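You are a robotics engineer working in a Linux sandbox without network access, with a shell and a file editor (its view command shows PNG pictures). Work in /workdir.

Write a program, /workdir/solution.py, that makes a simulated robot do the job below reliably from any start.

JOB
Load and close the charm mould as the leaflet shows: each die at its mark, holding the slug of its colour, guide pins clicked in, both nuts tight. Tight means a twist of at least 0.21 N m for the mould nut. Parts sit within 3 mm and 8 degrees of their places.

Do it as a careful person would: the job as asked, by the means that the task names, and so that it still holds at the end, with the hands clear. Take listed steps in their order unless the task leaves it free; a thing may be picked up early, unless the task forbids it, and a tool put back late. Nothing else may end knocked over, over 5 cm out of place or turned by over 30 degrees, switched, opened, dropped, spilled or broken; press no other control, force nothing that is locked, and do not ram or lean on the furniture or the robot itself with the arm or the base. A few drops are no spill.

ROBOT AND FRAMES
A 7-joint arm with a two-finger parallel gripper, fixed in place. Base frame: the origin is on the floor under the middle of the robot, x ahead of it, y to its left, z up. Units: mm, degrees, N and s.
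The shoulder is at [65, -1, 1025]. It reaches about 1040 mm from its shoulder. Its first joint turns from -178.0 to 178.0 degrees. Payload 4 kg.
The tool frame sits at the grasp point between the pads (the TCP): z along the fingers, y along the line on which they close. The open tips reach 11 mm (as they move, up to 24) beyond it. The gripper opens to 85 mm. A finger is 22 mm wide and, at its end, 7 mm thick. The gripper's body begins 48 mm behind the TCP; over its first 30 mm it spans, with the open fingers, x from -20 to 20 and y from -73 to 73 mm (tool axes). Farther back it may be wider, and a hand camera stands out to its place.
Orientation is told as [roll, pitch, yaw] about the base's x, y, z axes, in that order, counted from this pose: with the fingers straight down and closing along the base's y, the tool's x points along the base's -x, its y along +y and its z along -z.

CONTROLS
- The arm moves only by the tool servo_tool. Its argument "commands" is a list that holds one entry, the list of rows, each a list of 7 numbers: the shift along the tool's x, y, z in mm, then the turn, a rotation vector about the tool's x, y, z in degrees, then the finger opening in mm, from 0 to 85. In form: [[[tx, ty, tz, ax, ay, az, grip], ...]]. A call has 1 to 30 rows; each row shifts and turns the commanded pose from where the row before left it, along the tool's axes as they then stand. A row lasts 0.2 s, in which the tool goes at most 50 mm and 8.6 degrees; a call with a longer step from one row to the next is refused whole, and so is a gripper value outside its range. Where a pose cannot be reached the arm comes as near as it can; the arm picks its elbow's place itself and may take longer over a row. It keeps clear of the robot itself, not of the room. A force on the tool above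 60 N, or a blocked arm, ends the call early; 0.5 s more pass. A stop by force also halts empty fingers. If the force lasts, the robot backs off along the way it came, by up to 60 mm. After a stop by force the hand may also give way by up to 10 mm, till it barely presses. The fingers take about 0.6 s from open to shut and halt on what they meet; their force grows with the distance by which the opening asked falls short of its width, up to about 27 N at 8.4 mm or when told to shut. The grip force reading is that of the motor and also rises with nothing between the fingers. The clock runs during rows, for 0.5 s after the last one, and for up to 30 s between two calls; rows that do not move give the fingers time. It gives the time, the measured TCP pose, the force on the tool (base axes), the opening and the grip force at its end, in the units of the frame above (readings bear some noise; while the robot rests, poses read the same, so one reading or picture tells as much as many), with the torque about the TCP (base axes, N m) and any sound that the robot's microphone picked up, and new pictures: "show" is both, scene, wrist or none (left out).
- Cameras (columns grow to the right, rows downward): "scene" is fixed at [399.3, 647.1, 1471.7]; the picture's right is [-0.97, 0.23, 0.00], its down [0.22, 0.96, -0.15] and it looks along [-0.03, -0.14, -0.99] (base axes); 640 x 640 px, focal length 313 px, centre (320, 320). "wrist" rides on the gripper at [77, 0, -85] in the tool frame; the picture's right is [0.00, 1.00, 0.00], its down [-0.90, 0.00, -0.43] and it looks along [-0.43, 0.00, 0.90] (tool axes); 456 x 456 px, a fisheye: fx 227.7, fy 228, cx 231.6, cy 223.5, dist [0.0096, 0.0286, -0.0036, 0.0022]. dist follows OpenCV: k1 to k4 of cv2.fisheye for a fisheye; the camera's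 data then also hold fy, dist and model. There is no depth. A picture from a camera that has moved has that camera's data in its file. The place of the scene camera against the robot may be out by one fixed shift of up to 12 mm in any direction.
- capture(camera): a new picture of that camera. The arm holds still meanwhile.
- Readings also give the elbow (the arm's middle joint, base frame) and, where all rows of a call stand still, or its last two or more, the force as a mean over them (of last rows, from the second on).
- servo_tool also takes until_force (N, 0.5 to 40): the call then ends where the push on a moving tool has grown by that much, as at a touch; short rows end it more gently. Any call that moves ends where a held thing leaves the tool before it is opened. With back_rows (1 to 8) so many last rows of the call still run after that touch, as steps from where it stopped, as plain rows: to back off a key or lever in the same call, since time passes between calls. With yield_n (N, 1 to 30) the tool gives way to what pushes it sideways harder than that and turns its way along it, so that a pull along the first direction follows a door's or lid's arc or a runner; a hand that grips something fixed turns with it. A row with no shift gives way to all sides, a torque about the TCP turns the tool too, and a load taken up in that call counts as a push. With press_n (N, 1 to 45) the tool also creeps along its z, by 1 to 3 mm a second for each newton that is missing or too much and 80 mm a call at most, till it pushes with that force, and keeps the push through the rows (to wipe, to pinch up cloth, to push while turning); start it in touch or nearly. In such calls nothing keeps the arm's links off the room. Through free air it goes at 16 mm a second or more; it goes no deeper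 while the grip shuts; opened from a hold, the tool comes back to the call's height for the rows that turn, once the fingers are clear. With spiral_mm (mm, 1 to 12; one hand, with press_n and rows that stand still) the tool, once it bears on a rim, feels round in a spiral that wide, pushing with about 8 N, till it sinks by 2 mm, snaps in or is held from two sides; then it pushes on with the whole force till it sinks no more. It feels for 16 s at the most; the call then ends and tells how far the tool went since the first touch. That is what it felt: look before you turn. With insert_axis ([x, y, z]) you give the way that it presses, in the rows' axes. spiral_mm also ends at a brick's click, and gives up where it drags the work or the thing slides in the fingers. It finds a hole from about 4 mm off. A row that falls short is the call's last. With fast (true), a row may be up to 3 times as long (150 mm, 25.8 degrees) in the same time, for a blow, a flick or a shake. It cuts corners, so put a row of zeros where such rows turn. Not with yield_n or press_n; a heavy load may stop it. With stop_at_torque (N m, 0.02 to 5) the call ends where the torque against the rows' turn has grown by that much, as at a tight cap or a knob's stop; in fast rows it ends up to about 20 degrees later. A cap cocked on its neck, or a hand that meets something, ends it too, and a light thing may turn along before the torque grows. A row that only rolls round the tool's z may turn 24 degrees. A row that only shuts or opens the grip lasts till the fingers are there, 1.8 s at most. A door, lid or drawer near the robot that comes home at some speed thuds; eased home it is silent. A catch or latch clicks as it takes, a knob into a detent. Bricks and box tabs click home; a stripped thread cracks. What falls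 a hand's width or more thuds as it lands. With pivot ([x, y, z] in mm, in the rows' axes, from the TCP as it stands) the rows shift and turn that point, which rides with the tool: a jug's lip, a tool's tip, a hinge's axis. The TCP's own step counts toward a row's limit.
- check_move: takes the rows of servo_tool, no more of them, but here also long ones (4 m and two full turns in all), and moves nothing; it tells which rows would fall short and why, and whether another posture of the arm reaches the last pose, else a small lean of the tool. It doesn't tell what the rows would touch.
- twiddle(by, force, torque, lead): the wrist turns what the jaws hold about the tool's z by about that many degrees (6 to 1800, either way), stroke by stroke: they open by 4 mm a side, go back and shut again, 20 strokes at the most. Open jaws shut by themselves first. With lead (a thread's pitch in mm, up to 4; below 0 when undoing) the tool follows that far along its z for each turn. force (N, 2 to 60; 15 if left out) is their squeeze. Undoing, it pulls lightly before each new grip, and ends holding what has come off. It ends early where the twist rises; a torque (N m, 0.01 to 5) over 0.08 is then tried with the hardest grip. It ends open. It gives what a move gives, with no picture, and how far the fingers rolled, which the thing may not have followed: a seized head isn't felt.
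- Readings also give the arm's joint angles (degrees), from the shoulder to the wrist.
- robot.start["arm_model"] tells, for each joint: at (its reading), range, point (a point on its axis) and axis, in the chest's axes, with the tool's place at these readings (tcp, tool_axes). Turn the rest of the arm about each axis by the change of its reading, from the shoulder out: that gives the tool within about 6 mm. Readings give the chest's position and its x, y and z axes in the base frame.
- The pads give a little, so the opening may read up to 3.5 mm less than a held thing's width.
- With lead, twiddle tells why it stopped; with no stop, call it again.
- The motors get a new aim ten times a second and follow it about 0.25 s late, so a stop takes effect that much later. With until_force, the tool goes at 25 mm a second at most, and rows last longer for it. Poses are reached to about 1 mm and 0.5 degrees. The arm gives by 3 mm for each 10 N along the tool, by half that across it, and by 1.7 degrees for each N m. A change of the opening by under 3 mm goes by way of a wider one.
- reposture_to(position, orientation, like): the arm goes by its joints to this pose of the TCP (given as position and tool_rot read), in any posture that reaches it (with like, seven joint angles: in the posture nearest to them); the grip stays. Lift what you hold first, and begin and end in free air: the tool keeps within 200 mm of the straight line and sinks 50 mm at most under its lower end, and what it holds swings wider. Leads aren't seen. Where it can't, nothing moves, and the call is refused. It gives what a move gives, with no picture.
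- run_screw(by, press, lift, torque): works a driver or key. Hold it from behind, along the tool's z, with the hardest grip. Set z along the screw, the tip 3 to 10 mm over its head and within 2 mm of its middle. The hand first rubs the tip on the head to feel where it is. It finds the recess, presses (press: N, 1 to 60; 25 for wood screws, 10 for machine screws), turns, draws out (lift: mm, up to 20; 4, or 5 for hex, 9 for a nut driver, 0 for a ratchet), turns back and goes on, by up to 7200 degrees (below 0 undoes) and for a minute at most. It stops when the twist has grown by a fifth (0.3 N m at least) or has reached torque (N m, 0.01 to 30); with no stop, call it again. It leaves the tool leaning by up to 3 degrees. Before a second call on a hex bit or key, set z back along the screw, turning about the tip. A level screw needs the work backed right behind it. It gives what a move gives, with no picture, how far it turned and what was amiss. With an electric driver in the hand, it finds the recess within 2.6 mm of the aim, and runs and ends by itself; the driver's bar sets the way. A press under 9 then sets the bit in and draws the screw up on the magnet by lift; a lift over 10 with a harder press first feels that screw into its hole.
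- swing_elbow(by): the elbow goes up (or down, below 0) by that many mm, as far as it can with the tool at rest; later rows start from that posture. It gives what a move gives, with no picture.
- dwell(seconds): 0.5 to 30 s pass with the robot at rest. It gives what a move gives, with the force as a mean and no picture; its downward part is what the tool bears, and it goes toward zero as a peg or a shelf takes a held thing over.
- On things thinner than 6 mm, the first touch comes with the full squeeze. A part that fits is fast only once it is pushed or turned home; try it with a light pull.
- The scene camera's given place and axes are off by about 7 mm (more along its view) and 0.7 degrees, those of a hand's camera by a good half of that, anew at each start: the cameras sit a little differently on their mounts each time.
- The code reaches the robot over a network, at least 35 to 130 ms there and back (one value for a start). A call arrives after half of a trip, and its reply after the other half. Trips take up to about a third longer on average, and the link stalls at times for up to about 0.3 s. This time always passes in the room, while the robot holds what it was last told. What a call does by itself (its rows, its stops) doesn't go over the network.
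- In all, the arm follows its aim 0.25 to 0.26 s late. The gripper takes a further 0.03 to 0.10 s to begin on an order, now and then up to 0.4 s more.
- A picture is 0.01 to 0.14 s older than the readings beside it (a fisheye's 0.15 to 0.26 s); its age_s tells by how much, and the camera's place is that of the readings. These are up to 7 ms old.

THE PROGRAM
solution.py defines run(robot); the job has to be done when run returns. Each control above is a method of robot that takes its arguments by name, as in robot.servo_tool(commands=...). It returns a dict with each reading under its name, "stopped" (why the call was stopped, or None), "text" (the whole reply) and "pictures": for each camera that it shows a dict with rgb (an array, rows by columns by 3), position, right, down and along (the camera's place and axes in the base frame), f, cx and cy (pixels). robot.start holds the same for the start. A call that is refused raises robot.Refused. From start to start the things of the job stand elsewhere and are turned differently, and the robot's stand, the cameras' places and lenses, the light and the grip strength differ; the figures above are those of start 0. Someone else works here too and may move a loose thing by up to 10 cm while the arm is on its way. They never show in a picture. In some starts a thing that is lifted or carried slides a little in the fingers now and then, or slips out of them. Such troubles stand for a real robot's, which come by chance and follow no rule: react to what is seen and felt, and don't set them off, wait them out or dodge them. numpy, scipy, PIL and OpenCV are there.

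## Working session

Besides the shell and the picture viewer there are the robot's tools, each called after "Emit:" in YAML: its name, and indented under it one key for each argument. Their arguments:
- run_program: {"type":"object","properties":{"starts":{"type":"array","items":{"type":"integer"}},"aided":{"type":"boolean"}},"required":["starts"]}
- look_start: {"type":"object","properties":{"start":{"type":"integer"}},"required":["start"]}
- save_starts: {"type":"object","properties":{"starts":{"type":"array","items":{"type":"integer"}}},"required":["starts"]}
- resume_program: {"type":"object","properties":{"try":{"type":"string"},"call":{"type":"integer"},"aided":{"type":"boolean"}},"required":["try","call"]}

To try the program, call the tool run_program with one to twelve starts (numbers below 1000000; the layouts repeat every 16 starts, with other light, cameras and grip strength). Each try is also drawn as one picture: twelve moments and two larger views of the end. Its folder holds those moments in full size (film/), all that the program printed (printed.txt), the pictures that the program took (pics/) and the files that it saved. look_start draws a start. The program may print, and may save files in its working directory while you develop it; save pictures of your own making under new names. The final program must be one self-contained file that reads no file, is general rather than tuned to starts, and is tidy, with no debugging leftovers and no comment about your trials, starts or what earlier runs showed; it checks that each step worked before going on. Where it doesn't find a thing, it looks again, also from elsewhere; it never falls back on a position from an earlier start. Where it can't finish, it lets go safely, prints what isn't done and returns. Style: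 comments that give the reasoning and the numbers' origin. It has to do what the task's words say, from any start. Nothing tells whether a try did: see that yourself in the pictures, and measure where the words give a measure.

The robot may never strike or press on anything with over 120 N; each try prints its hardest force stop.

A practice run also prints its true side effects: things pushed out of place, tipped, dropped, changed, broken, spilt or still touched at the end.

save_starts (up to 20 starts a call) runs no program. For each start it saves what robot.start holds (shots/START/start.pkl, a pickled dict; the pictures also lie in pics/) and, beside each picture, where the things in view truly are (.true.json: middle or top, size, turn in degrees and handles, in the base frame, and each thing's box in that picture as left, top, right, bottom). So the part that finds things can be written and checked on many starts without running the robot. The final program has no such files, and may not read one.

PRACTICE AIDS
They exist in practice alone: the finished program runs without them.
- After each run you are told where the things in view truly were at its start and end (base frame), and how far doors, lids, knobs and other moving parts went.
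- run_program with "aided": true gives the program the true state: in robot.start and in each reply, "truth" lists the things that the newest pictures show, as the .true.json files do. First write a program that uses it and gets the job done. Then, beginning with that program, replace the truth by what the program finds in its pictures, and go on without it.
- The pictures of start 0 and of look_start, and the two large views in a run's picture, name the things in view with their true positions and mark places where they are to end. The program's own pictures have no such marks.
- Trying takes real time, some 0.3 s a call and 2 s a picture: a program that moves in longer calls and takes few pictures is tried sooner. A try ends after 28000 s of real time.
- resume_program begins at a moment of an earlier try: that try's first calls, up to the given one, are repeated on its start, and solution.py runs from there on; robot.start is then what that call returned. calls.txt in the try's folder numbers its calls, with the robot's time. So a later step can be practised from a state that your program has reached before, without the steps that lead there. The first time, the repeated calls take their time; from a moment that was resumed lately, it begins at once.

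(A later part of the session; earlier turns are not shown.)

```bash
cd /workdir/dev; cat src/c_shapes.py src/d_vision.py
```

```text
# ------------------------------------------------------------------------------------------- shapes

class Solid:
    """A box, or an upright cylinder if it is given two sizes (diameter, height)."""

    def __init__(self, size, at=(0, 0, 0), colour=None, outlined=True, bevel=0.0):
        self.round = len(size) == 2
        self.half = np.array([size[0], size[-2], size[-1]]) / 2
        self.at, self.colour, self.outlined = np.array(at, float), colour, outlined
        rim = ring(2, 0, count=24)[:-1, :2] if self.round else square(2, 2, 0)[:-1, :2]
        corners = np.array([[x, y, z] for z in (-1, 1) for x, y in rim])
        self.corners = self.at + np.vstack([corners * (self.half - bevel * cut) for cut in (X + Y, UP)])

    def distance(self, points):
        """Negative inside."""
        q = np.abs(points - self.at)
        if self.round:
            return np.maximum(np.hypot(q[..., 0], q[..., 1]) - self.half[0], q[..., 2] - self.half[2])
        return (q - self.half).max(-1)

    def skin(self, step):
        ticks = [np.linspace(-h, h, int(np.ceil(2 * h / step)) + 1) for h in self.half]
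        points = np.stack(np.meshgrid(*ticks), -1).reshape(-1, 3) + self.at
        depth = -self.distance(points)
        return points[(depth > -0.3) & (depth < 0.7 * step)]


def ring(diameter, z, x=0.0, y=0.0, count=16):
    a = np.linspace(0, 2 * np.pi, count + 1)
    return np.c_[x + diameter / 2 * np.cos(a), y + diameter / 2 * np.sin(a), z + 0 * a]


def square(length, width, z, x=0.0):
    return np.array([[x + i * length / 2, j * width / 2, z] for i, j in ((1, 1), (-1, 1), (-1, -1), (1, -1), (1, 1))])


def along(line, step):
    """Evenly spaced points on a polyline, and its direction at each."""
    pieces = np.diff(line, axis=0)
    run = np.r_[0, np.cumsum(norm(pieces))]
    count = max(int(run[-1] / step), 8)
    at = (np.arange(count) + 0.5) * run[-1] / count
    k = np.searchsorted(run, at) - 1
    return line[k] + unit(pieces[k]) * (at - run[k])[:, None], unit(pieces[k])


class Kind:
    """A sort of thing: its solids, the rims drawn on its faces, and how it is gripped.

    width is what the jaws close on, top the upper end of that piece, and bite how far the fingertips
    may reach down it without meeting what the thing stands on or is set into. seat is its height over
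    the base's top face when it is home, and depth how far it sinks from the first touch to there.
    """

    def __init__(self, name, solids, rims=(), width=0.0, top=0.0, bite=0.0, seat=0.0, depth=0.0, step=3.0, sure=0.65):
        self.name, self.solids, self.rims, self.step = name, solids, rims, step
        self.width, self.top, self.bite, self.seat, self.depth, self.sure = width, top, bite, seat, depth, sure
        self.round = solids[0].round
        self.corners = np.vstack([solid.corners for solid in solids])
        self.radius = norm(self.corners).max()
        self.skin = np.vstack([solid.skin(1.0 if self.radius < 50 else 1.4) for solid in solids])


# Sizes measured on the kit with the calibrated wrist camera and the jaws. The base's frame lies in its
# top face with the marks toward -y; the plate's in the middle of its slab.
POCKETS = (-72.0, -24.0, 24.0, 72.0)
MARK_Y = -32.5
PIN_HOLES = ((-108.0, 20.0), (108.0, -20.0))
STUDS = ((-112.0, -17.0), (112.0, 17.0))
SOCKETS = ((145.0, 70.0), (145.0, 15.0))
BASE_HEIGHT, STUD_TOP = 25.4, 58.0
COLOURS = ("red", "yellow", "blue", "green")

BASE = Kind("base", [Solid((260, 96, BASE_HEIGHT), (0, 0, -BASE_HEIGHT / 2), outlined=False)]
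            + [Solid((8, STUD_TOP), (x, y, STUD_TOP / 2)) for x, y in STUDS],
            [square(260, 96, 0)] + [square(33.4, 33.4, 0, x) for x in POCKETS]
            + [ring(10.5, 0, x, y) for x, y in PIN_HOLES], step=5.0)
BOARD = Kind("board", [Solid((370, 200, 9), colour="wood")]
             + [Solid((19, 14), (x, y, 11.5), outlined=False) for x, y in SOCKETS], step=8.0)
LEAFLET = Kind("leaflet", [Solid((420, 4, 270))], step=12.0)
DIE = Kind("die", [Solid((31.6, 31.6, 23), colour="own", bevel=0.4)], [ring(22.6, 11.5)], width=32, top=11.5, bite=10.5,
           seat=1.6, depth=10.0)
SLUG = Kind("slug", [Solid((20.5, 15), colour="own", bevel=1.4)], width=20.6, top=7.5, bite=8.5, seat=15.6, depth=5.0, step=2.0)
PIN = Kind("pin", [Solid((10, 56), bevel=1.2)], [ring(7.6, 28), ring(7.6, -28)], width=10, top=28, bite=20, seat=18.6, depth=10.0,
           sure=0.5)
PLATE = Kind("plate", [Solid((256, 68, 8), outlined=False), Solid((68, 18, 22), (0, 0, 15), colour="dark")],
             [square(256, 68, 4)] + [ring(11.4, 4, x, y) for x, y in PIN_HOLES]
             + [ring(9.5, 4, x, y) for x, y in STUDS], width=18, top=26, bite=19, seat=27.1, depth=35.0,
             step=5.0, sure=0.55)
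COLLAR = Kind("collar", [Solid((19, 10), colour="dark", bevel=0.8)], width=19.6, top=5, bite=8.5, seat=36.1, depth=27.0, step=2.0)
NUT = Kind("nut", [Solid((27.4, 11), colour="brass", bevel=1.8)], [ring(7.6, 5.5), ring(7.6, -5.5)], width=27.4, top=5.5,
           bite=9.5, seat=54.1, depth=9.5, step=2.5)


class Thing:
    def __init__(self, kind, pose, colour=None):
        self.kind, self.pose, self.colour = kind, pose, colour
        self.score = 0.0
        self.seat = None   # its pose in the base's frame, once it is home

    def copy(self):
        return Thing(self.kind, self.pose, self.colour)

    def __str__(self):
        return f"{self.colour} {self.kind.name}" if self.colour else self.kind.name

    def distance(self, points):
        local = self.pose.inverse(points)
        return np.min([solid.distance(local) for solid in self.kind.solids], axis=0)


def fingertip(opening):
    """How far the tips reach past the TCP: they swing on 57 mm links, 11 mm when open and 24 at most."""
    return np.sqrt(57.15 ** 2 - (opening / 2 - 5.8) ** 2) - 33.0


def hand_pieces(opening):
    """The hand as convex pieces in the tool frame. Each runs between two rectangles (x0, x1, y0, y1, z)."""
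    inner, tip = opening / 2, fingertip(opening)
    pieces = [[(-20, 20, -inner - 31, inner + 31, -48), (-38, 38, -inner - 31, inner + 31, -80)],
              [(-58, 44, -44, 44, -85), (-58, 44, -44, 44, -145)],      # coupling and cable box
              [(-42, 42, -42, 42, -145), (-42, 42, -42, 42, -310)],     # wrist
              [(40, 88, -48, 48, -130), (40, 88, -48, 48, -170)],       # the arm's own camera housing
              [(60, 100, -22, 22, -80), (60, 104, -22, 22, -120)]]      # the wrist camera
    for side in (-1, 1):
        knuckle = (-14, 14, side * inner, side * (inner + 31), tip - 47)
        pieces += [[(-11, 11, side * inner, side * (inner + 7), tip), knuckle],
                   [knuckle, (-20, 20, 0, side * (inner + 31), -48)]]
    return [np.array([[[[x, y, z] for y in (y0, y1)] for x in (x0, x1)] for x0, x1, y0, y1, z in piece], float)
            for piece in pieces]


# ------------------------------------------------------------------------------------------- vision

def colour_maps(rgb):
    """How surely each pixel has each of the kit's colours, from 0 to 1.

    The limits lie between the kit's hues and saturations: wood stays under 0.5 in saturation and brass
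    over 0.6; steel and table are nearly colourless and serve for the white balance.
    """
    _, sat, val = cv2.split(cv2.cvtColor(rgb, cv2.COLOR_RGB2HSV))
    neutral = (sat < 0.2) & (val > 0.45) & (val < 0.97)
    if neutral.sum() > 2000:
        cast = rgb[neutral].mean(0)
        rgb = rgb * (cast.mean() / cast) ** 0.7
    hue, sat, val = cv2.split(cv2.cvtColor(cv2.GaussianBlur(rgb, (0, 0), 0.6), cv2.COLOR_RGB2HSV))

    def tint(middle, reach, pale, full):
        return ramp(np.abs(wrap(hue - middle)), reach + 5, reach) * ramp(sat, pale, full) * ramp(val, 0.08, 0.16)

    # Glare pales the yellow parts, but leaves their hue apart from wood's.
    maps = {"red": tint(0, 14, 0.3, 0.45), "blue": tint(221, 14, 0.26, 0.4), "green": tint(128, 26, 0.2, 0.34),
            "yellow": np.maximum(tint(53, 11, 0.44, 0.58), tint(57, 9, 0.22, 0.34)), "brass": tint(39, 9, 0.47, 0.6),
            "wood": tint(37, 10, 0.17, 0.27), "dark": ramp(val, 0.46, 0.3) * ramp(sat * val, 0.16, 0.1)}
    return {name: (values * 255).astype(np.uint8) for name, values in maps.items()}


class View:
    """One picture of the wrist camera (an OpenCV fisheye)."""

    def __init__(self, reply, mount):
        picture = reply["pictures"]["wrist"]
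        self.rgb = picture["rgb"].astype(np.float32) / 255
        self.focal = np.array([picture["f"], picture["fy"]])
        self.centre = np.array([picture["cx"], picture["cy"]])
        self.bend = np.r_[picture["dist"][::-1], 1.0]
        # The TCP reading and the picture's own axes are the steady readings; the mount links them to the lens.
        self.rider = Pose(reply["position"], np.array([picture[key] for key in ("right", "down", "along")]).T)
        self.tool = tool_pose(reply)
        self.camera = self.rider @ mount
        self.maps = colour_maps(self.rgb)
        self.maps["clear"] = self._clear(reply["grip_width"])

    def _clear(self, opening):
        """Set where a pixel is inside the lens's circle and not on the hand."""
        clear = np.zeros(self.rgb.shape[:2], np.uint8)
        cv2.circle(clear, self.centre.astype(int).tolist(), int(1.08 * self.focal[0]), 1, -1)
        pieces = hand_pieces(opening)
        for piece in [pieces[0], *pieces[-4:]]:
            uv = self.project(self.tool(piece.reshape(-1, 3)))
            cv2.fillConvexPoly(clear, cv2.convexHull(uv.round().astype(np.int32)), 0)
        return cv2.erode(clear, np.ones((5, 5)), borderValue=0) * np.uint8(255)

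    def project(self, points):
        q = self.camera.inverse(points)
        across = np.hypot(q[..., 0], q[..., 1]) + 1e-9
        off_axis = np.arctan2(across, q[..., 2])
        return q[..., :2] * (off_axis * np.polyval(self.bend, off_axis ** 2) / across)[..., None] * self.focal + self.centre

    def rays(self, uv):
        """Unit directions in the camera's axes."""
        flat = (uv - self.centre) / self.focal
        off_axis = bent = norm(flat)
        for _ in range(8):
            off_axis = bent / np.polyval(self.bend, off_axis ** 2)
        return np.concatenate([unit(flat) * np.sin(off_axis)[..., None], np.cos(off_axis)[..., None]], -1)

    def sample(self, name, uv):
        """The named map (or "rgb") at the pixels; uv has the shape (..., n, 2)."""
        image = self.rgb if name == "rgb" else self.maps[name]
        grid = uv.astype(np.float32).reshape(-1, uv.shape[-2], 2)
        values = (cv2.remap(image, grid, None, cv2.INTER_CUBIC) if name == "rgb"
                  else cv2.remap(image, grid, None, cv2.INTER_LINEAR) / np.float32(255))
        return values.reshape(uv.shape[:-1] + image.shape[2:])

    def mark_news(self, earlier, table):
        """Adds the map "new": what has changed since an earlier view from the same place."""
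        sights = self.rays(np.dstack(np.indices(self.rgb.shape[:2])[::-1])) @ self.camera.R.T
        ground = self.camera.p + sights * (table - self.camera.p[2]) / np.minimum(sights[..., 2:], -0.05)
        now, then = (np.log(np.abs(rgb) + 0.05) for rgb in (self.rgb, earlier.sample("rgb", earlier.project(ground))))
        change = cv2.GaussianBlur(now - then, (0, 0), 1.0)
        # The arm's soft shadow changes wide areas; a pin changes narrow ones.
        change = np.abs(change - cv2.GaussianBlur(change, (0, 0), 12)).mean(-1)
        self.maps["new"] = (255 * ramp(cv2.GaussianBlur(change, (0, 0), 1.5), 0.03, 0.15)).astype(np.uint8)


def calibrate(views, mount):
    """Gives the views the mount at which matched features' rays meet; returns it and the points where they do.

    The camera's given place is several millimetres off, more than the parts' play.
    """
    sift = cv2.SIFT_create(contrastThreshold=0.015, enable_precise_upscale=True)
    features = []
    for view in views:
        grey = (cv2.cvtColor(view.rgb, cv2.COLOR_RGB2GRAY) * 255).astype(np.uint8)
        mask = cv2.erode(view.maps["clear"], np.ones((13, 13)))
        spots, codes = sift.detectAndCompute(grey, mask)
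        if len(spots) > 10:
            features.append((view.rider, view.rays(np.array([spot.pt for spot in spots])), codes))
    matches = [[(rider.p, rider.R, rays[k]) for (rider, rays, _), k in ((a, best.queryIdx), (b, best.trainIdx))]
               for a, b in itertools.combinations(features, 2) if norm(a[0].p - b[0].p) > 25
               for best, second in cv2.BFMatcher().knnMatch(a[2], b[2], k=2) if best.distance < 0.75 * second.distance]
    if len(matches) < 150:
        raise Setback("too little texture to calibrate the camera")
    place, axes, rays = (np.array([[side[k] for side in match] for match in matches]) for k in range(3))

    def geometry(x):
        eyes = place + axes @ (mount.p + x[:3])
        sights = np.einsum("nkij,nkj->nki", axes, rays @ (turn(x[3:], 1) @ mount.R).T)
        return eyes[:, 0], eyes[:, 1] - eyes[:, 0], sights[:, 0], sights[:, 1]

    def misses(x):
        _, baseline, first, second = geometry(x)
        a, b = np.cross(baseline, first), np.cross(baseline, second)
        return views[0].focal[0] * dot(a, second) / np.sqrt(dot(a, a) + dot(b, b))

    x = np.zeros(6)
    for pixels in (2.0, 0.3):
        x = least_squares(misses, x, loss="cauchy", f_scale=pixels).x
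    eye, baseline, first, second = geometry(x)
    across = np.cross(first, second)
    depth = dot(np.cross(baseline, second), across) / dot(across, across)
    good = (np.abs(misses(x)) < 0.6) & (norm(across) > 0.06) & (depth > 80)
    found = Pose(mount.p + x[:3], turn(x[3:], 1) @ mount.R)
    for view in views:
        view.camera = view.rider @ found
    return found, (eye + first * depth[:, None])[good]


def model_edges(thing, view, others):
    """Points on the thing's outline and rims that the view can see, their directions, and the colour inside."""
    eye = thing.pose.inverse(view.camera.p)
    lines = [(rim, None) for rim in thing.kind.rims]
    for solid in thing.kind.solids:
        if solid.outlined:
            sights = unit(solid.corners - eye)
            flat = sights @ swing(UP, sights.mean(0))
            order = cv2.convexHull((flat[:, :2] / flat[:, 2:]).astype(np.float32), returnPoints=False)[:, 0]
            lines.append((solid.corners[np.r_[order, order[0]]], thing.colour if solid.colour == "own" else solid.colour))
    samples = [along(line, thing.kind.step) for line, _ in lines]
    points = thing.pose(np.vstack([p for p, _ in samples]))
    directions = np.vstack([d for _, d in samples]) @ thing.pose.R.T
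    colours = np.concatenate([[colour or ""] * len(p) for (p, _), (_, colour) in zip(samples, lines)])
    lookout = points[:, None] + unit(view.camera.p - points)[:, None] * np.r_[2:20:3, 20:130:7][:, None]
    seen = (view.sample("clear", view.project(points)) > 0.99) & (thing.distance(lookout).min(1) > -0.5)
    for other in others:
        if other is not thing and norm(other.pose.p - thing.pose.p) < other.kind.radius + thing.kind.radius + 100:
            seen &= other.distance(lookout).min(1) > (-0.5 if other.kind.radius > 50 else 0.3)
    return points[seen], directions[seen], colours[seen]


def picture_edges(view, points, directions, colours, reach):
    """Looks up to reach pixels across each model edge for the picture's edge.

    Returns the normal of the plane through the lens and the edge found, and how distinct that is (0 to 1).
    """
    uv = view.project(points)
    run = unit(view.project(points + directions) - uv)
    out = run[:, ::-1] * [1, -1]
    offsets = np.arange(-reach - 2, reach + 2.1, 0.5)
    across = uv[:, None] + offsets[:, None] * out[:, None]
    profile = np.mean([view.sample("rgb", across + k * run[:, None]) for k in (-1, 0, 1)], axis=0)
    slope = norm(ndimage.gaussian_filter1d(np.sqrt(np.abs(profile)), 1.3, axis=1, order=1))
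    weight = np.ones_like(slope)
    for colour in set(colours) - {""}:
        own = view.sample(colour, across[colours == colour])
        weight[colours == colour, 4:-4] = np.clip(own[:, :-8] - own[:, 8:], 0, 1) * 0.9 + 0.1
    weight *= view.sample("clear", across) > 0.5
    peak = (slope >= np.roll(slope, 1, 1)) & (slope > np.roll(slope, -1, 1)) & (np.abs(offsets) <= reach)
    # Grain makes slopes of about 0.004 a sample, the kit's edges 0.015 and more.
    merit = peak * weight * np.sqrt(slope) * np.exp(-(offsets / reach) ** 2)
    k, rows = merit.argmax(1).clip(1, len(offsets) - 2), np.arange(len(uv))
    before, at, after = slope[rows, k - 1], slope[rows, k], slope[rows, k + 1]
    shift = offsets[k] + 0.25 * (after - before) / (2 * at - before - after + 1e-9)
    sights = view.rays(uv + np.clip(shift, -reach, reach)[:, None] * out) @ view.camera.R.T
    distinct = (merit[rows, k] > 0) * ramp(at, 0.004, 0.012) * ramp(weight[rows, k], -0.4, 0.55)
    return unit(np.cross(sights, directions)), distinct


def fit(thing, views, others=(), shift=(20, 20, 20), tilt=(30, 30, 30), reaches=(5, 3, 2), frame=np.eye(3)):
    """Moves the thing till its edges lie on those in the views; its score is the share of them that then do.

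    shift and tilt say how far it may be from its present pose, along and about the frame's axes.
    """
    start = thing.pose
    stiffness = np.r_[1 / np.array(shift), 1 / np.radians(tilt)]
    thing.score = 0.0
    for reach in reaches:
        found = []
        for view in views:
            points, directions, colours = model_edges(thing, view, others)
            if len(points) >= 6:
                normals, distinct = picture_edges(view, points, directions, colours, reach)
                normals *= (view.focal[0] / norm(points - view.camera.p))[:, None]
                found.append((thing.pose.inverse(points), normals, normals @ view.camera.p, distinct))
        if not found:
            break
        local, normals, offsets, distinct = map(np.concatenate, zip(*found))
        for _ in range(5):
            points = thing.pose(local)
            miss = dot(normals, points) - offsets
            weight = np.sqrt(distinct) / (1 + (miss / (0.45 * reach)) ** 2)
            rows = np.c_[normals @ frame, np.cross(points - thing.pose.p, normals) @ frame] * weight[:, None]
            moved = np.r_[(thing.pose.p - start.p) @ frame, np.radians(rotvec(thing.pose.R @ start.R.T)) @ frame]
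            step = np.linalg.solve(rows.T @ rows + np.diag(stiffness ** 2), -rows.T @ (miss * weight) - stiffness ** 2 * moved)
            thing.pose = Pose(thing.pose.p + frame @ step[:3], turn(frame @ step[3:], np.degrees(1)) @ thing.pose.R)
        thing.score = np.sum(distinct * np.exp(-(miss / 1.0) ** 2)) / (len(miss) + 2)
    return thing.score
```

```bash
cd /workdir/dev; cat src/e_search.py src/f_plan.py
```

```text
# ------------------------------------------------------------------------------------------- search

class Volume:
    """For a grid over the table, how well the views agree that a cell has each colour.

    The agreement is a geometric mean: it lets one of many views be blocked, but wants at least two.
    """

    STEP = 2.5

    def __init__(self, views, low, high, heights):
        self.views = views
        ticks = [heights] + [np.arange(low[k], high[k], self.STEP) for k in (1, 0)]
        self.points = np.stack(np.meshgrid(*map(np.float32, ticks), indexing="ij")[::-1], -1)
        count = np.zeros(self.points.shape[:3], np.float32)
        self.agreement = {colour: np.zeros_like(count) for colour in views[0].maps
                          if colour != "clear" and all(colour in view.maps for view in views)}
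        for view, k in itertools.product(views, range(len(heights))):
            uv = view.project(self.points[k]).astype(np.float32)
            seen = view.sample("clear", uv) > 0.99
            count[k] += seen
            for colour, total in self.agreement.items():
                total[k] += np.log(view.sample(colour, uv) + 0.08) * seen
        for total in self.agreement.values():
            total[:] = (np.exp(total / np.maximum(count, 1)) - 0.08) * (count >= 2)

    def blobs(self, colour, size, least):
        """Middles, cells and long directions of the patches of about this size that stand out, the clearest first."""
        volume, sigma = self.agreement[colour], size / 4 / self.STEP
        near, far = (ndimage.gaussian_filter(volume, (0.8, s, s), mode="constant") for s in (sigma, 2.5 * sigma))
        bump = near - far
        cells = np.argwhere((bump == ndimage.maximum_filter(bump, (5, 7, 7))) & (bump > least))
        found = []
        for k, j, i in sorted(cells.tolist(), key=lambda cell: -bump[tuple(cell)])[:60]:
            patches, _ = ndimage.label(volume[k] > 0.5 * volume[k, j, i])
            patch = self.points[k][patches == patches[j, i]].astype(float)
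            patch = patch[norm(patch - self.points[k, j, i]) < 70]
            lengthwise = np.linalg.svd(patch - patch.mean(0), full_matrices=False)[2][0]
            found.append((self.points[k, j, i].astype(float), patch, heading(lengthwise)))
        return found


def nearest(views, point):
    return sorted(views, key=lambda view: norm(view.camera.p - point))[:7]


def best_fit(kind, colour, poses, views, others, **options):
    """The thing that fits best when started from each of the poses."""
    tries = [Thing(kind, pose, colour) for pose in poses]
    views = nearest(views, poses[0].p)
    for thing in tries:
        fit(thing, views, others, reaches=(5, 4), **options)
    best = max(tries, key=lambda thing: thing.score)
    fit(best, views, others, reaches=(3, 2), **options)
    return best


def find_base(volume):
    """The base shows by its marks in a row, of which one may be missed; they also tell whose pocket is which."""
    marks = [(colour, p) for colour in COLOURS for p, patch, _ in volume.blobs(colour, 14, 0.02)[:30] if len(patch) < 70]
    slots = np.array([[x, MARK_Y, 0] for x in POCKETS])
    guesses = []
    for (_, a), (_, b) in itertools.permutations(marks, 2):
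        for i, j in ((0, 3), (0, 2), (1, 3)):
            if abs(norm((b - a)[:2]) - (POCKETS[j] - POCKETS[i])) < 6:
                R = turn(UP, heading(b - a))
                pose = Pose((a + b) / 2 - R @ (slots[i] + slots[j]) / 2, R)
                votes = len({colour for colour, p in marks if norm((pose(slots) - p) * [1, 1, 0.5]).min() < 7})
                if votes >= 3:
                    guesses.append((votes, pose))
    found = []
    for _, pose in sorted(guesses, key=lambda guess: -guess[0])[:10]:
        found.append(best_fit(BASE, None, [pose], volume.views, (), tilt=(0.3, 0.3, 5)))
        if found[-1].score > 0.7:
            break
    base = max((base for base in found if base.score > 0.5), key=lambda base: base.score, default=None)
    if not base:
        raise Setback("the mould base is not to be seen")
    spots = base.pose(slots[:, None] + ring(5, 0, count=6))
    tints = {colour: sum(view.sample(colour, view.project(spots)).mean(1) for view in volume.views) for colour in COLOURS}
    base.marks = max(itertools.permutations(COLOURS), key=lambda order: sum(tints[c][k] for k, c in enumerate(order)))
    return base


def find_board(volume, table):
    """The rectangle of the board's size with the most wood inside it and the least around it."""
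    wood, points = volume.agreement["wood"][0, ::2, ::2], volume.points[0, ::2, ::2]
    y, x = np.mgrid[-46:47, -46:47] * 2 * volume.STEP
    best = (-1, None)
    for yaw in range(0, 180, 2):
        outside = (np.abs(np.dstack([x, y]) @ turn(UP, yaw)[:2, :2]) - BOARD.solids[0].half[:2]).max(-1)
        inner, outer = (outside > -25) & (outside < 0), (outside > 0) & (outside < 15)
        match = cv2.filter2D(wood, -1, inner / inner.sum() - outer / outer.sum(), borderType=cv2.BORDER_CONSTANT)
        if match.max() > best[0]:
            best = (match.max(), Pose([*points.reshape(-1, 3)[match.argmax(), :2], table + 4.5], turn(UP, yaw)))
    board = best_fit(BOARD, None, [best[1]], volume.views, (), shift=(9, 9, 1), tilt=(0.05, 0.05, 3))
    if board.score < 0.3:
        raise Setback("the board with the parts is not to be seen")
    return board


def find_racked_pins(board, views):
    """The pins, if they stand in the board's sockets. They also tell which end of the board is which."""
    ends = []
    for yaw in (0, 180):
        turned = Thing(BOARD, board.pose @ Pose((0, 0, 0), turn(UP, yaw)))
        pins = [best_fit(PIN, None, [Pose(turned.pose((x, y, 4.5 + PIN.top)))], views, [turned], shift=(4, 4, 1),
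                         tilt=(1, 1, 1)) for x, y in SOCKETS]
        ends.append((sum(pin.score for pin in pins), turned.pose, pins))
    _, board.pose, pins = max(ends, key=lambda end: end[0])
    return [pin for pin in pins if pin.score > PIN.sure]


def find_leaflet(cloud, table, views, toward):
    """The steep plane through most of the high feature points, and its end on the side of the point toward."""
    high = cloud[(cloud[:, 2] > table + 70) & (cloud[:, 2] < table + 290)]
    if len(high) < 20:
        return None
    trios = high[np.random.default_rng(0).integers(len(high), size=(600, 3))]
    normals = unit(np.cross(trios[:, 1] - trios[:, 0], trios[:, 2] - trios[:, 0]))
    on_plane = (np.abs(high @ normals.T - dot(normals, trios[:, 0])) < 4) & (np.abs(normals[:, 2]) < 0.6) & (norm(normals) > 0.5)
    points = high[on_plane[:, on_plane.sum(0).argmax()]]
    if len(points) < 20:
        return None
    middle = points.mean(0)
    normal = np.linalg.svd(points - middle, full_matrices=False)[2][2]
    across = unit(np.cross(normal, UP))
    across *= np.sign(across @ (toward - middle))
    upward = np.cross(across, normal)
    upward *= np.sign(upward[2])
    length, _, height = 2 * LEAFLET.solids[0].half
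    # The print ends a little short of the sheet; the fit finds the edge itself.
    middle = middle + across * (np.percentile((points - middle) @ across, 97) - length / 2)
    middle = middle + upward * ((table - middle[2]) / upward[2] + height / 2)
    R = np.c_[across, np.cross(upward, across), upward]
    return best_fit(LEAFLET, None, [Pose(middle + across * s, R) for s in range(0, 70, 10)], views, (),
                    shift=(10, 3, 3), tilt=(2, 0.5, 2), frame=R)


def starting_poses(kind, p, patch, lengthwise, stance):
    """Where fits may start for a blob: standing (stance 0), propped on an edge (1) or on its side (2)."""
    if kind is PLATE:
        return [Pose(patch.mean(0) - UP * z, turn(UP, lengthwise)) for z in (10, 18) if len(patch) > 60 and not stance]
    if kind is PIN:
        return [[Pose(p - UP * z) for z in (0, 10, 20)], [], [Pose(patch.mean(0), turn(UP, lengthwise) @ turn(Y, 90))]][stance]
    if stance == 2:
        return [Pose(p, turn(UP, yaw) @ turn(Y, 90)) for yaw in range(0, 180 if kind.round else 360, 30)]
    tips = [turn(turn(UP, way) @ X, 20) for way in (0, 90, 180, 270)] if stance else [np.eye(3)]
    return [Pose(p, tip @ turn(UP, yaw)) for tip in tips for yaw in ([0] if kind.round else (0, 22, 45, 67))]


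def overlap(thing, others):
    """How deep the thing's skin lies in any of the others, the deepest tenth aside."""
    skin = thing.pose(thing.kind.skin[::23])
    return max((-np.percentile(other.distance(skin), 10) for other in others), default=0.0)


def rest(thing, views, others, table):
    """Lays a part that is nearly level quite level, on the table or the board if it is that near to one.

    Fits tilt by up to 5 degrees on their own, while a part propped on the board's edge tilts by over 16.
    """
    axis = thing.pose.R[:, 2]
    normals = [axis, unit(UP - axis * axis[2])] if thing.kind.round else thing.pose.R.T
    normal = max(normals, key=lambda normal: abs(normal[2]))
    tip = swing(normal * np.sign(normal[2]), UP)
    if norm(rotvec(tip)) > 9:
        return False
    thing.pose = thing.pose.turned(tip, thing.pose.p)
    gaps = thing.pose(thing.kind.corners)[:, 2].min() - table - np.array([0, 2 * BOARD.solids[0].half[2]])
    gap = gaps[np.abs(gaps).argmin()]
    if abs(gap) < 2:
        thing.pose += -UP * gap
    fit(thing, nearest(views, thing.pose.p), others, shift=(3, 3, 0.1 if abs(gap) < 2 else 2), tilt=(0.02, 0.02, 5), reaches=(3, 2))
    return True


def find_parts(volume, kind, colour, others, relief, count, doubt):
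    """Up to count loose parts of a kind; doubt tells for a thing how much speaks for its being a look-alike."""
    def lowered(pose):
        return pose if kind in (PLATE, PIN) else pose + -UP * relief.headroom(pose(kind.skin), 0)

    blobs = [blob for blob in volume.blobs(colour or kind.solids[-1].colour or "new", kind.width, 0.05)
             if all(other.distance(blob[0]) > 0 for other in others if other.kind.radius < 50)]
    blobs = sorted(blobs, key=lambda blob: doubt(Thing(kind, Pose(blob[0]))) > 0.03)[:10]
    found = []
    for stance in range(3):
        for blob in blobs:
            poses = [lowered(pose) for pose in starting_poses(kind, *blob, stance)]
            if poses and all(thing.distance(poses[0].p) > 0 for thing, plain in found if plain):
                thing = best_fit(kind, colour, poses, volume.views, others)
                if thing.score > kind.sure - 0.15 and overlap(thing, others) < 3.5:
                    level = rest(thing, volume.views, others, relief.table)
                    thing.score -= doubt(thing)
                    # Only a level part that fits well makes it needless to try the other stances.
                    found.append((thing, level and thing.score > kind.sure + 0.05))
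        found.sort(key=lambda entry: -entry[0].score)
        found = [entry for k, entry in enumerate(found)
                 if all(better.distance(entry[0].pose.p) > 3 for better, _ in found[:k])]
        if sum(plain for _, plain in found) >= count:
            break
    return [thing for thing, _ in found[:count] if thing.score > kind.sure - 0.15]


# ----------------------------------------------------------------------------------------- planning

CRUISE = 60.0   # hand and load travel at least this far over the table: above any loose part


class Relief:
    """The heights of all that stands on the table, on a 1 mm grid, widened by a few sideways gaps.

    A hand that clears it at a pose also clears it on the way straight down to that pose.
    """

    GAPS = (1, 2, 4, 7, 12)
    COSTS = np.array([np.inf, 8.0, 2.5, 0.6, 0.15, 0.0])

    def __init__(self, things, table):
        self.table = table
        corners = np.vstack([thing.pose(thing.kind.corners)[:, :2] for thing in things])
        self.corner, self.size = corners.min(0) - 20, np.ptp(corners, axis=0).astype(int) + 40
        heights = np.full(self.size, table, np.float32)
        for thing in things:
            skin = thing.pose(thing.kind.skin)
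            np.maximum.at(heights, self._cells(skin), skin[:, 2].astype(np.float32))
        self.levels = []
        for more in np.diff(np.r_[0, self.GAPS]):
            heights = cv2.dilate(heights, cv2.getStructuringElement(cv2.MORPH_ELLIPSE, (2 * more + 1, 2 * more + 1)))
            self.levels.append(heights)

    def _cells(self, points):
        cells = np.clip(points[..., :2] - self.corner + 0.5, 0, self.size - 1).astype(int)
        return cells[..., 0], cells[..., 1]

    def headroom(self, points, level):
        return (points[..., 2] - self.levels[level][self._cells(points)]).min(-1)

    def crowding(self, points):
        """A cost that grows as the gap round the points shrinks, infinite where they would touch."""
        cells, level = self._cells(points), 0
        while level < len(self.GAPS) and (points[:, 2] - self.levels[level][cells]).min() > 0.4:
            level += 1
        return self.COSTS[level]

    def rise(self, points):
        """How far the points must go up to be moved about freely."""
        return max(self.table + CRUISE - points[:, 2].min(), 14 - self.headroom(points, -1), 0.0)


@functools.cache
def hand_points(*openings):
    """Points on the hand's surface at these openings: close on the fingers, wider and 4 mm out elsewhere."""
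    points = []
    for k, piece in enumerate(hand_pieces(max(openings)) + hand_pieces(min(openings))[-4::2]):
        finger = piece[..., 2].max() > 0
        piece = piece + (0 if finger else 4) * np.sign(piece - piece.mean((0, 1, 2)))
        edges = [norm(np.diff(piece, axis=axis)).max() for axis in range(3)]
        ticks = [np.linspace(0, 1, int(edge / (2.5 if finger else 7)) + 2) for edge in edges]
        grid = np.einsum("ai,bj,ck,ijkx->abcx", *[np.c_[1 - t, t] for t in ticks], piece, optimize=True)
        shell = np.ones(grid.shape[:3], bool)
        shell[1:-1, 1:-1, 1:-1] = False
        points.append(grid[shell])
    return np.vstack(points)


def pose_cost(arm, relief, pose, points):
    """What speaks against a tool pose: strain on the arm, there and on the way in, a slant, and crowding."""
    slant = angle(pose.R[:, 2], -UP)
    if slant > 85:
        return np.inf
    cost = arm.strain(pose.p, pose.R) + (slant / 40) ** 2
    if np.isfinite(cost):
        cost += relief.crowding(pose(points))
    if np.isfinite(cost):
        cost += arm.strain(pose.p + UP * 70, pose.R)
    return float(cost)


def alike(kind, pose, flips=False):
    """The poses in which a thing of this kind fills the same space."""
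    step = 15 if kind.round else 90 if kind is DIE else 180
    sides = (0, 180) if flips and kind.round else (0,)
    return [pose @ Pose((0, 0, 0), turn(X, side) @ turn(UP, yaw)) for side in sides for yaw in range(0, 360, step)]


def grips(kind, leans):
    """Tool poses in a thing's frame that close along its y, each with a cost for how little the pads cover."""
    tip = fingertip(kind.width)
    half = 4.0 if kind.round else 10.0
    strip = np.stack(np.meshgrid(np.linspace(-half, half, 9), 0, kind.top - np.linspace(0, kind.bite, 12)), -1).reshape(-1, 3)
    for lean in leans:
        R = hand_axes(0, lean)
        side = 1 if lean <= 0 else -1
        low_corner = R @ [11 * side, 0, tip]
        # Leaning, the pad's low corner has to come nearer to the thing's axis for the pad to cover that.
        places = {11} if lean == 0 else {5, 8} if abs(lean) < 40 else {-1, 2, 5, 8, 12}
        for aside, bite in itertools.product(places, (kind.bite, 0.75 * kind.bite)):
            grip = Pose([-aside * side, 0, kind.top - bite] - low_corner, R)
            local = grip.inverse(strip)
            cover = np.mean((np.abs(local[:, 0]) <= 11.01) & (local[:, 2] <= tip + 0.01))
            if cover > 0.18:
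                yield grip, 4 * (1 - cover) ** 2 + (1 - cover)


def plan_move(arm, relief, thing, seats, tried):
    """The cheapest way to take the thing to one of the seats: (its pose, grip, seat).

    Tool axes that were tried in vain cost more, so that another try is also another way.
    """
    kind = thing.kind
    poses = alike(kind, thing.pose, flips=True)
    taking, leaving = hand_points(kind.width, kind.width + 11), hand_points(kind.width, kind.width + 7)
    present = arm.unwound_yaw(arm.aim)
    # A lying part is stood up by a hand that leans one way to take it and the other way to set it.
    slight, steep = (0, 12, -12, 22, -22, 33, -33), (45, -45, 60, -60, 70, -70, 80, -80)
    for leans in (slight, steep) if abs(thing.pose.R[2, 2]) > 0.6 else (steep, slight):
        best = (np.inf, None)
        for grip, weakness in grips(kind, leans):
            picks, places = [pose @ grip for pose in poses], [seat @ grip for seat in seats]
            pick_costs = np.array([pose_cost(arm, relief, pose, taking)
                                   + sum(2 * ramp(norm(rotvec(pose.R.T @ R)), 40, 0) for R in tried) for pose in picks])
            if weakness + pick_costs.min() >= best[0]:
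                continue
            place_costs = np.array([pose_cost(arm, relief, pose, leaving) for pose in places])
            pick_yaws, place_yaws = (np.array([arm.unwound_yaw(pose) for pose in side]) for side in (picks, places))
            costs = (weakness + (pick_costs + np.abs(pick_yaws - present) / 500)[:, None] + place_costs
                     + np.abs(pick_yaws[:, None] - place_yaws) / 400)
            i, j = np.unravel_index(costs.argmin(), costs.shape)
            if costs[i, j] < best[0]:
                best = (costs[i, j], (poses[i], grip, seats[j]))
        if best[1]:
            return best[1]
    raise Setback(f"there is no room to grip the {thing}")


def plan_strokes(arm, relief, places):
    """The grip and the yaws, clockwise, that turn a nut at these places farthest in one stroke.

    The nut grips like an octagon, so strokes of whole eighths of a turn keep the pads on its flats.
    """
    points = hand_points(NUT.width, NUT.width + 8)
    yaws = arm.bearing(places[0]) - 180 + np.arange(150, -151, -7.5)
    best = (0.0, None)
    for grip, weakness in grips(NUT, (0, 12, -12, 22, -22, 33, -33, 40, -40)):
        costs = np.array([max(pose_cost(arm, relief, Pose(p, turn(UP, yaw)) @ grip, points) for p in places) for yaw in yaws])
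        for steps in range(6, 31, 6):
            for first in range(len(yaws) - steps):
                span = slice(first, first + steps + 1)
                merit = np.sqrt(steps) / (1 + weakness + 0.2 * costs[span].mean())
                if costs[span].max() < 4.5 and merit > best[0]:
                    best = (merit, (grip, yaws[span]))
    if not best[1]:
        raise Setback("there is no room to turn the nut")
    return best[1]


def plan_route(arm, relief, points, goal, hub):
    """Poses that carry the points of hand and load to above the goal, as low as is safe.

    The hand turns on the way, or else at one end or over the hub, whichever keeps it lowest.
    """
    start, best = arm.aim, (np.inf, None)
    hub = np.array([*hub[:2], max(start.p[2], goal.p[2])])
    for stops in ([], [Pose(start.p, goal.R)], [Pose(goal.p, start.R)], [Pose(hub, start.R), Pose(hub, goal.R)]):
        ends = [start, *stops, goal]
        poses = [start] + [pose for a, b in zip(ends, ends[1:]) for pose in arm.path(a, b, step=18, degrees=4)]
        rises = ndimage.maximum_filter1d([relief.rise(pose(points)) for pose in poses], 5)
        poses = [pose + UP * rise for pose, rise in zip(poses, rises)]
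        strain = arm.strain(np.array([pose.p for pose in poses]), np.array([pose.R for pose in poses]))
        cost = len(poses) + max(pose.p[2] for pose in poses) / 2 + 10 * min(strain.max(), 4) + 60 * np.isinf(strain).sum()
        best = min(best, (cost, poses[:-1:2] + poses[-1:]), key=lambda option: option[0])
    return best[1]
```

```bash
cd /workdir/dev; cat src/g_bench.py
```

```text
# -------------------------------------------------------------------------------------------- bench

# First views, all with the fingertips above the leaflet: the TCP's bearing and distance from the shoulder, the
# hand's yaw from that bearing, its lean, and a further tilt outward. Varied yaws and leans are what calibrates
# the camera; the first three lie close together so that the leaflet's print can be matched between them.
OVERVIEW = ((88, 560, -50, 0, 30), (83, 560, -45, 0, 30), (78, 560, -40, 0, 30), (45, 520, -45, -20, 0),
            (55, 560, -120, 0, 0), (50, 580, -190, 22, 0), (25, 500, -260, 0, 0))
OVERVIEW_HEIGHT = 1095.0
LENS = np.array([77.0, 0.0, -85.0])
KIT = ([(PLATE, None, 1)] + [(kind, colour, 1) for kind in (DIE, SLUG) for colour in COLOURS]
       + [(NUT, None, 2), (COLLAR, None, 2), (PIN, None, 2)])


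class Bench:
    """What is known of the table, and the moves that look at it and get about over it."""

    def __init__(self, robot):
        self.arm = Arm(robot)
        picture = robot.start["pictures"]["wrist"]
        axes = np.array([picture[key] for key in ("right", "down", "along")]).T
        self.mount = Pose((np.array(picture["position"]) - robot.start["position"]) @ axes)
        self.table = self.base = self.board = self.leaflet = None
        self.parts, self.first_views, self.first_parts = [], [], []
        self.held = self.in_hand = None

    def things(self, without=None):
        """All that stands on the table; what is home moves with the base."""
        for part in self.parts:
            if part.seat:
                part.pose = self.base.pose @ part.seat
        return [thing for thing in (self.base, self.board, self.leaflet, *self.parts)
                if thing and thing is not without and thing is not self.held]

    def relief(self, without=None):
        return Relief(self.things(without), self.table)

    def grips(self, kind):
        """Whether the jaws stand at this kind's width; the pads give by up to 3.5 mm."""
        return -3.5 < self.arm.width - kind.width < 2.5

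    def check(self, went=True):
        if self.held and not self.grips(self.held.kind):
            raise Setback(f"the {self.held} slipped out")
        if not went:
            raise Setback(f"the arm was stopped: {self.arm.reply['stopped'] or 'out of reach'}")

    def look(self, poses=()):
        """Goes through the poses and takes a picture, after a rest: it may be 0.26 s old, and the arm as late."""
        self.check(self.arm.follow(poses, still=2, show="wrist"))
        view = View(self.arm.reply, self.mount)
        if self.held:
            self.held.pose = view.tool @ self.in_hand
        return view

    def travel(self, goal, opening=None):
        """Goes up and across to the goal, or to as near above it as is roomy, and looks from there."""
        arm = self.arm
        points = hand_points(round(arm.width), round(opening or arm.width))[::3]
        if self.held:
            points = np.vstack([points, self.in_hand(self.held.kind.skin[::5])])
        route = plan_route(arm, self.relief(), points, goal, self.board.pose.p)
        if route[0].p[2] > arm.aim.p[2] + 3:
            self.check(arm.move(route[0], step=25))
        arm.square_elbow()
        if opening is not None:
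            arm.opening = opening
        return self.look([pose for a, b in zip([arm.aim] + route[1:], route[1:]) for pose in arm.path(a, b)])

    def view_of(self, target, offset, yaw=None):
        """Looks at the target from about the offset, with the hand beside the line of sight."""
        arm, relief, points = self.arm, self.relief(), hand_points(6)[::3]
        yaw = arm.unwound_yaw(arm.aim) if yaw is None else arm.bearing(target) + yaw
        best = (np.inf, None)
        for way, lean, inward in itertools.product(range(0, 360, 20), (-25, 0, 25), (0, 80)):
            R = hand_axes(way, lean)
            eye = offset + inward * unit((arm.shoulder - target) * [1, 1, 0])
            pose = Pose(target + eye - R @ LENS, R)
            rise = relief.rise(pose(points))
            pose += UP * rise
            # The fingers hide the picture from 30 degrees off the tool's axis on; it is sharpest at 25.
            cost = (arm.strain(pose.p, R) + (angle(-eye, R @ [-0.1, 0, 1]) / 25) ** 2 + rise / 20 + inward / 20
                    + abs(arm.unwound_yaw(pose) - yaw) / 80)
            best = min(best, (cost, pose), key=lambda option: option[0])
        if best[1] is None:
            raise Setback("there is no place to look from")
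        return self.travel(best[1], opening=6)

    def views_round(self, target, height, ways):
        """Views from the sides, counted from the target's bearing, 25 degrees off the vertical."""
        return [self.view_of(target, height * (UP + 0.45 * turn(UP, self.arm.bearing(target) + way) @ X)) for way in ways]

    def overview(self, aside=0.0):
        arm, views = self.arm, []
        arm.opening = 6.0
        self.check(arm.move(Pose([*arm.aim.p[:2], max(arm.aim.p[2], OVERVIEW_HEIGHT)], arm.aim.R)))
        for bearing, distance, yaw, lean, tilt in OVERVIEW:
            bearing += aside
            p = arm.shoulder + distance * turn(UP, bearing) @ X
            R = turn(turn(UP, bearing + 20) @ -Y, tilt) @ hand_axes(bearing + yaw, lean)
            arm.square_elbow()
            arm.move(Pose([*p[:2], OVERVIEW_HEIGHT], R), still=2, show="wrist")
            if arm.reply["pictures"]:
                views.append(View(arm.reply, self.mount))
        return views

    def close_views(self):
        """Views from about 210 mm up, round the board and over the base."""
        board = self.board.pose
        outward = board.R[:, 1] * np.sign(board.R[:, 1] @ (board.p - self.arm.shoulder))
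        left = np.cross(UP, outward)
        views = [self.view_of(board.p + left * aside + outward * (across / 3 - 20), UP * 215 + outward * across * 0.8, yaw)
                 for aside, across, yaw in ((-140, -70, -260), (-130, 50, -190), (0, -80, -120), (20, 50, -180),
                                            (150, -80, -260), (170, 40, -150))]
        return views + [self.view_of(self.base.pose.p, UP * 200, -100)]

    def survey(self, aside):
        """The first look at everything."""
        wide = self.overview(aside)
        self.mount, cloud = calibrate(wide, self.mount)
        heights = cloud[:, 2]
        self.table = np.percentile(heights[np.abs(heights - np.median(heights)) < 45], 20)
        volume = Volume(wide, self.arm.shoulder[:2] - 150, self.arm.shoulder[:2] + 880, self.table + np.arange(6, 40, 4))
        self.base = find_base(volume)
        self.table = self.base.pose.p[2] - BASE_HEIGHT
        self.board = find_board(volume, self.table)
        self.leaflet = find_leaflet(cloud, self.table, wide, self.base.pose.p)
        close = self.close_views()
        views = wide + close
        self.mount, _ = calibrate(views, self.mount)
        fit(self.base, views, tilt=(0.3, 0.3, 3), reaches=(4, 3, 2))
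        self.table = self.base.pose.p[2] - BASE_HEIGHT
        self.board.pose.p[2] = self.table + 4.5
        fit(self.board, views, shift=(9, 9, 0.1), tilt=(0.05, 0.05, 3))
        self.parts = find_racked_pins(self.board, views)
        self.search(self.volume(views[3:]))
        self.first_views, self.first_parts = close, [part.copy() for part in self.parts]

    def volume(self, views):
        middles = np.array([self.base.pose.p[:2], self.board.pose.p[:2]])
        return Volume(views, middles.min(0) - 330, middles.max(0) + 330, self.table + np.arange(2, 60, 7))

    def doubt(self, thing):
        """Look-alikes lie far from the base and the board, or lay there already while the real part was elsewhere."""
        doubt = 0.2 * ramp(min(self.base.distance(thing.pose.p), self.board.distance(thing.pose.p)), 70, 220)
        known = [part for part in self.first_parts if str(part) == str(thing)]
        if thing.score and known and all(norm(part.pose.p - thing.pose.p) > 10 for part in known):
            before = fit(thing.copy(), self.first_views, shift=(1, 1, 1), tilt=(2, 2, 2), reaches=(2, 2))
            doubt += 0.4 * ramp(before / thing.score, 0.6, 0.85)
        return doubt

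    def search(self, volume):
        """Finds the parts of the kit that are not accounted for."""
        for kind, colour, count in KIT:
            count -= sum(part.kind is kind and part.colour == colour for part in self.parts)
            if count and (kind is not PIN or "new" in volume.agreement):
                self.parts += find_parts(volume, kind, colour, self.things(), self.relief(), count, self.doubt)

    def take_stock(self, spot, more):
        """Looks at the spot and repeats the first views, and finds again whatever has moved.

        With more above 0 it also looks from farther out.
        """
        views = self.views_round(spot, 170, 90 * more + np.array([-100, 100, 180]))
        twins = [self.travel(view.tool, opening=6) for view in self.first_views[::-1]]
        for view, first in zip(twins, self.first_views[::-1]):
            view.mark_news(first, self.table)
        views += twins
        if more:
            views += self.overview(6.0 * (more - 2))[3:]
        volume = self.volume(views)
        if fit(self.base, nearest(views, self.base.pose.p), self.things(), shift=(5, 5, 0.1), tilt=(0.05, 0.05, 3)) < 0.5:
            self.find_base_again(volume)
        if fit(self.board, views, self.things(), shift=(9, 9, 0.1), tilt=(0.05, 0.05, 3)) < 0.25:
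            self.board = find_board(volume, self.table)
            find_racked_pins(self.board, views)
        for part in [part for part in self.parts if not part.seat]:
            fit(part, nearest(views, part.pose.p), self.things(), shift=(3, 3, 3), tilt=(5, 5, 5), reaches=(4, 3, 2))
            if part.score < part.kind.sure:
                self.parts.remove(part)
            else:
                rest(part, views, self.things(), self.table)
        self.search(volume)
        if sum(part.kind is PIN for part in self.parts) < 2:
            volume = self.volume(twins)
            volume.views = views
            self.search(volume)

    def find_base_again(self, volume):
        """By its marks, or by the plate once that covers them."""
        if any(part.kind is PLATE and part.seat for part in self.parts):
            for plate in find_parts(volume, PLATE, None, (), self.relief(), 1, lambda thing: 0.0):
                pose = max(alike(PLATE, plate.pose), key=lambda pose: pose.R[:, 0] @ self.base.pose.R[:, 0])
                self.base.pose = Pose([*pose.p[:2], self.base.pose.p[2]], turn(UP, heading(pose.R[:, 0])))
                return
            raise Setback("the mould is not to be seen")
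        pose = find_base(volume).pose
        self.base.pose = Pose([*pose.p[:2], self.base.pose.p[2]], pose.R)
```

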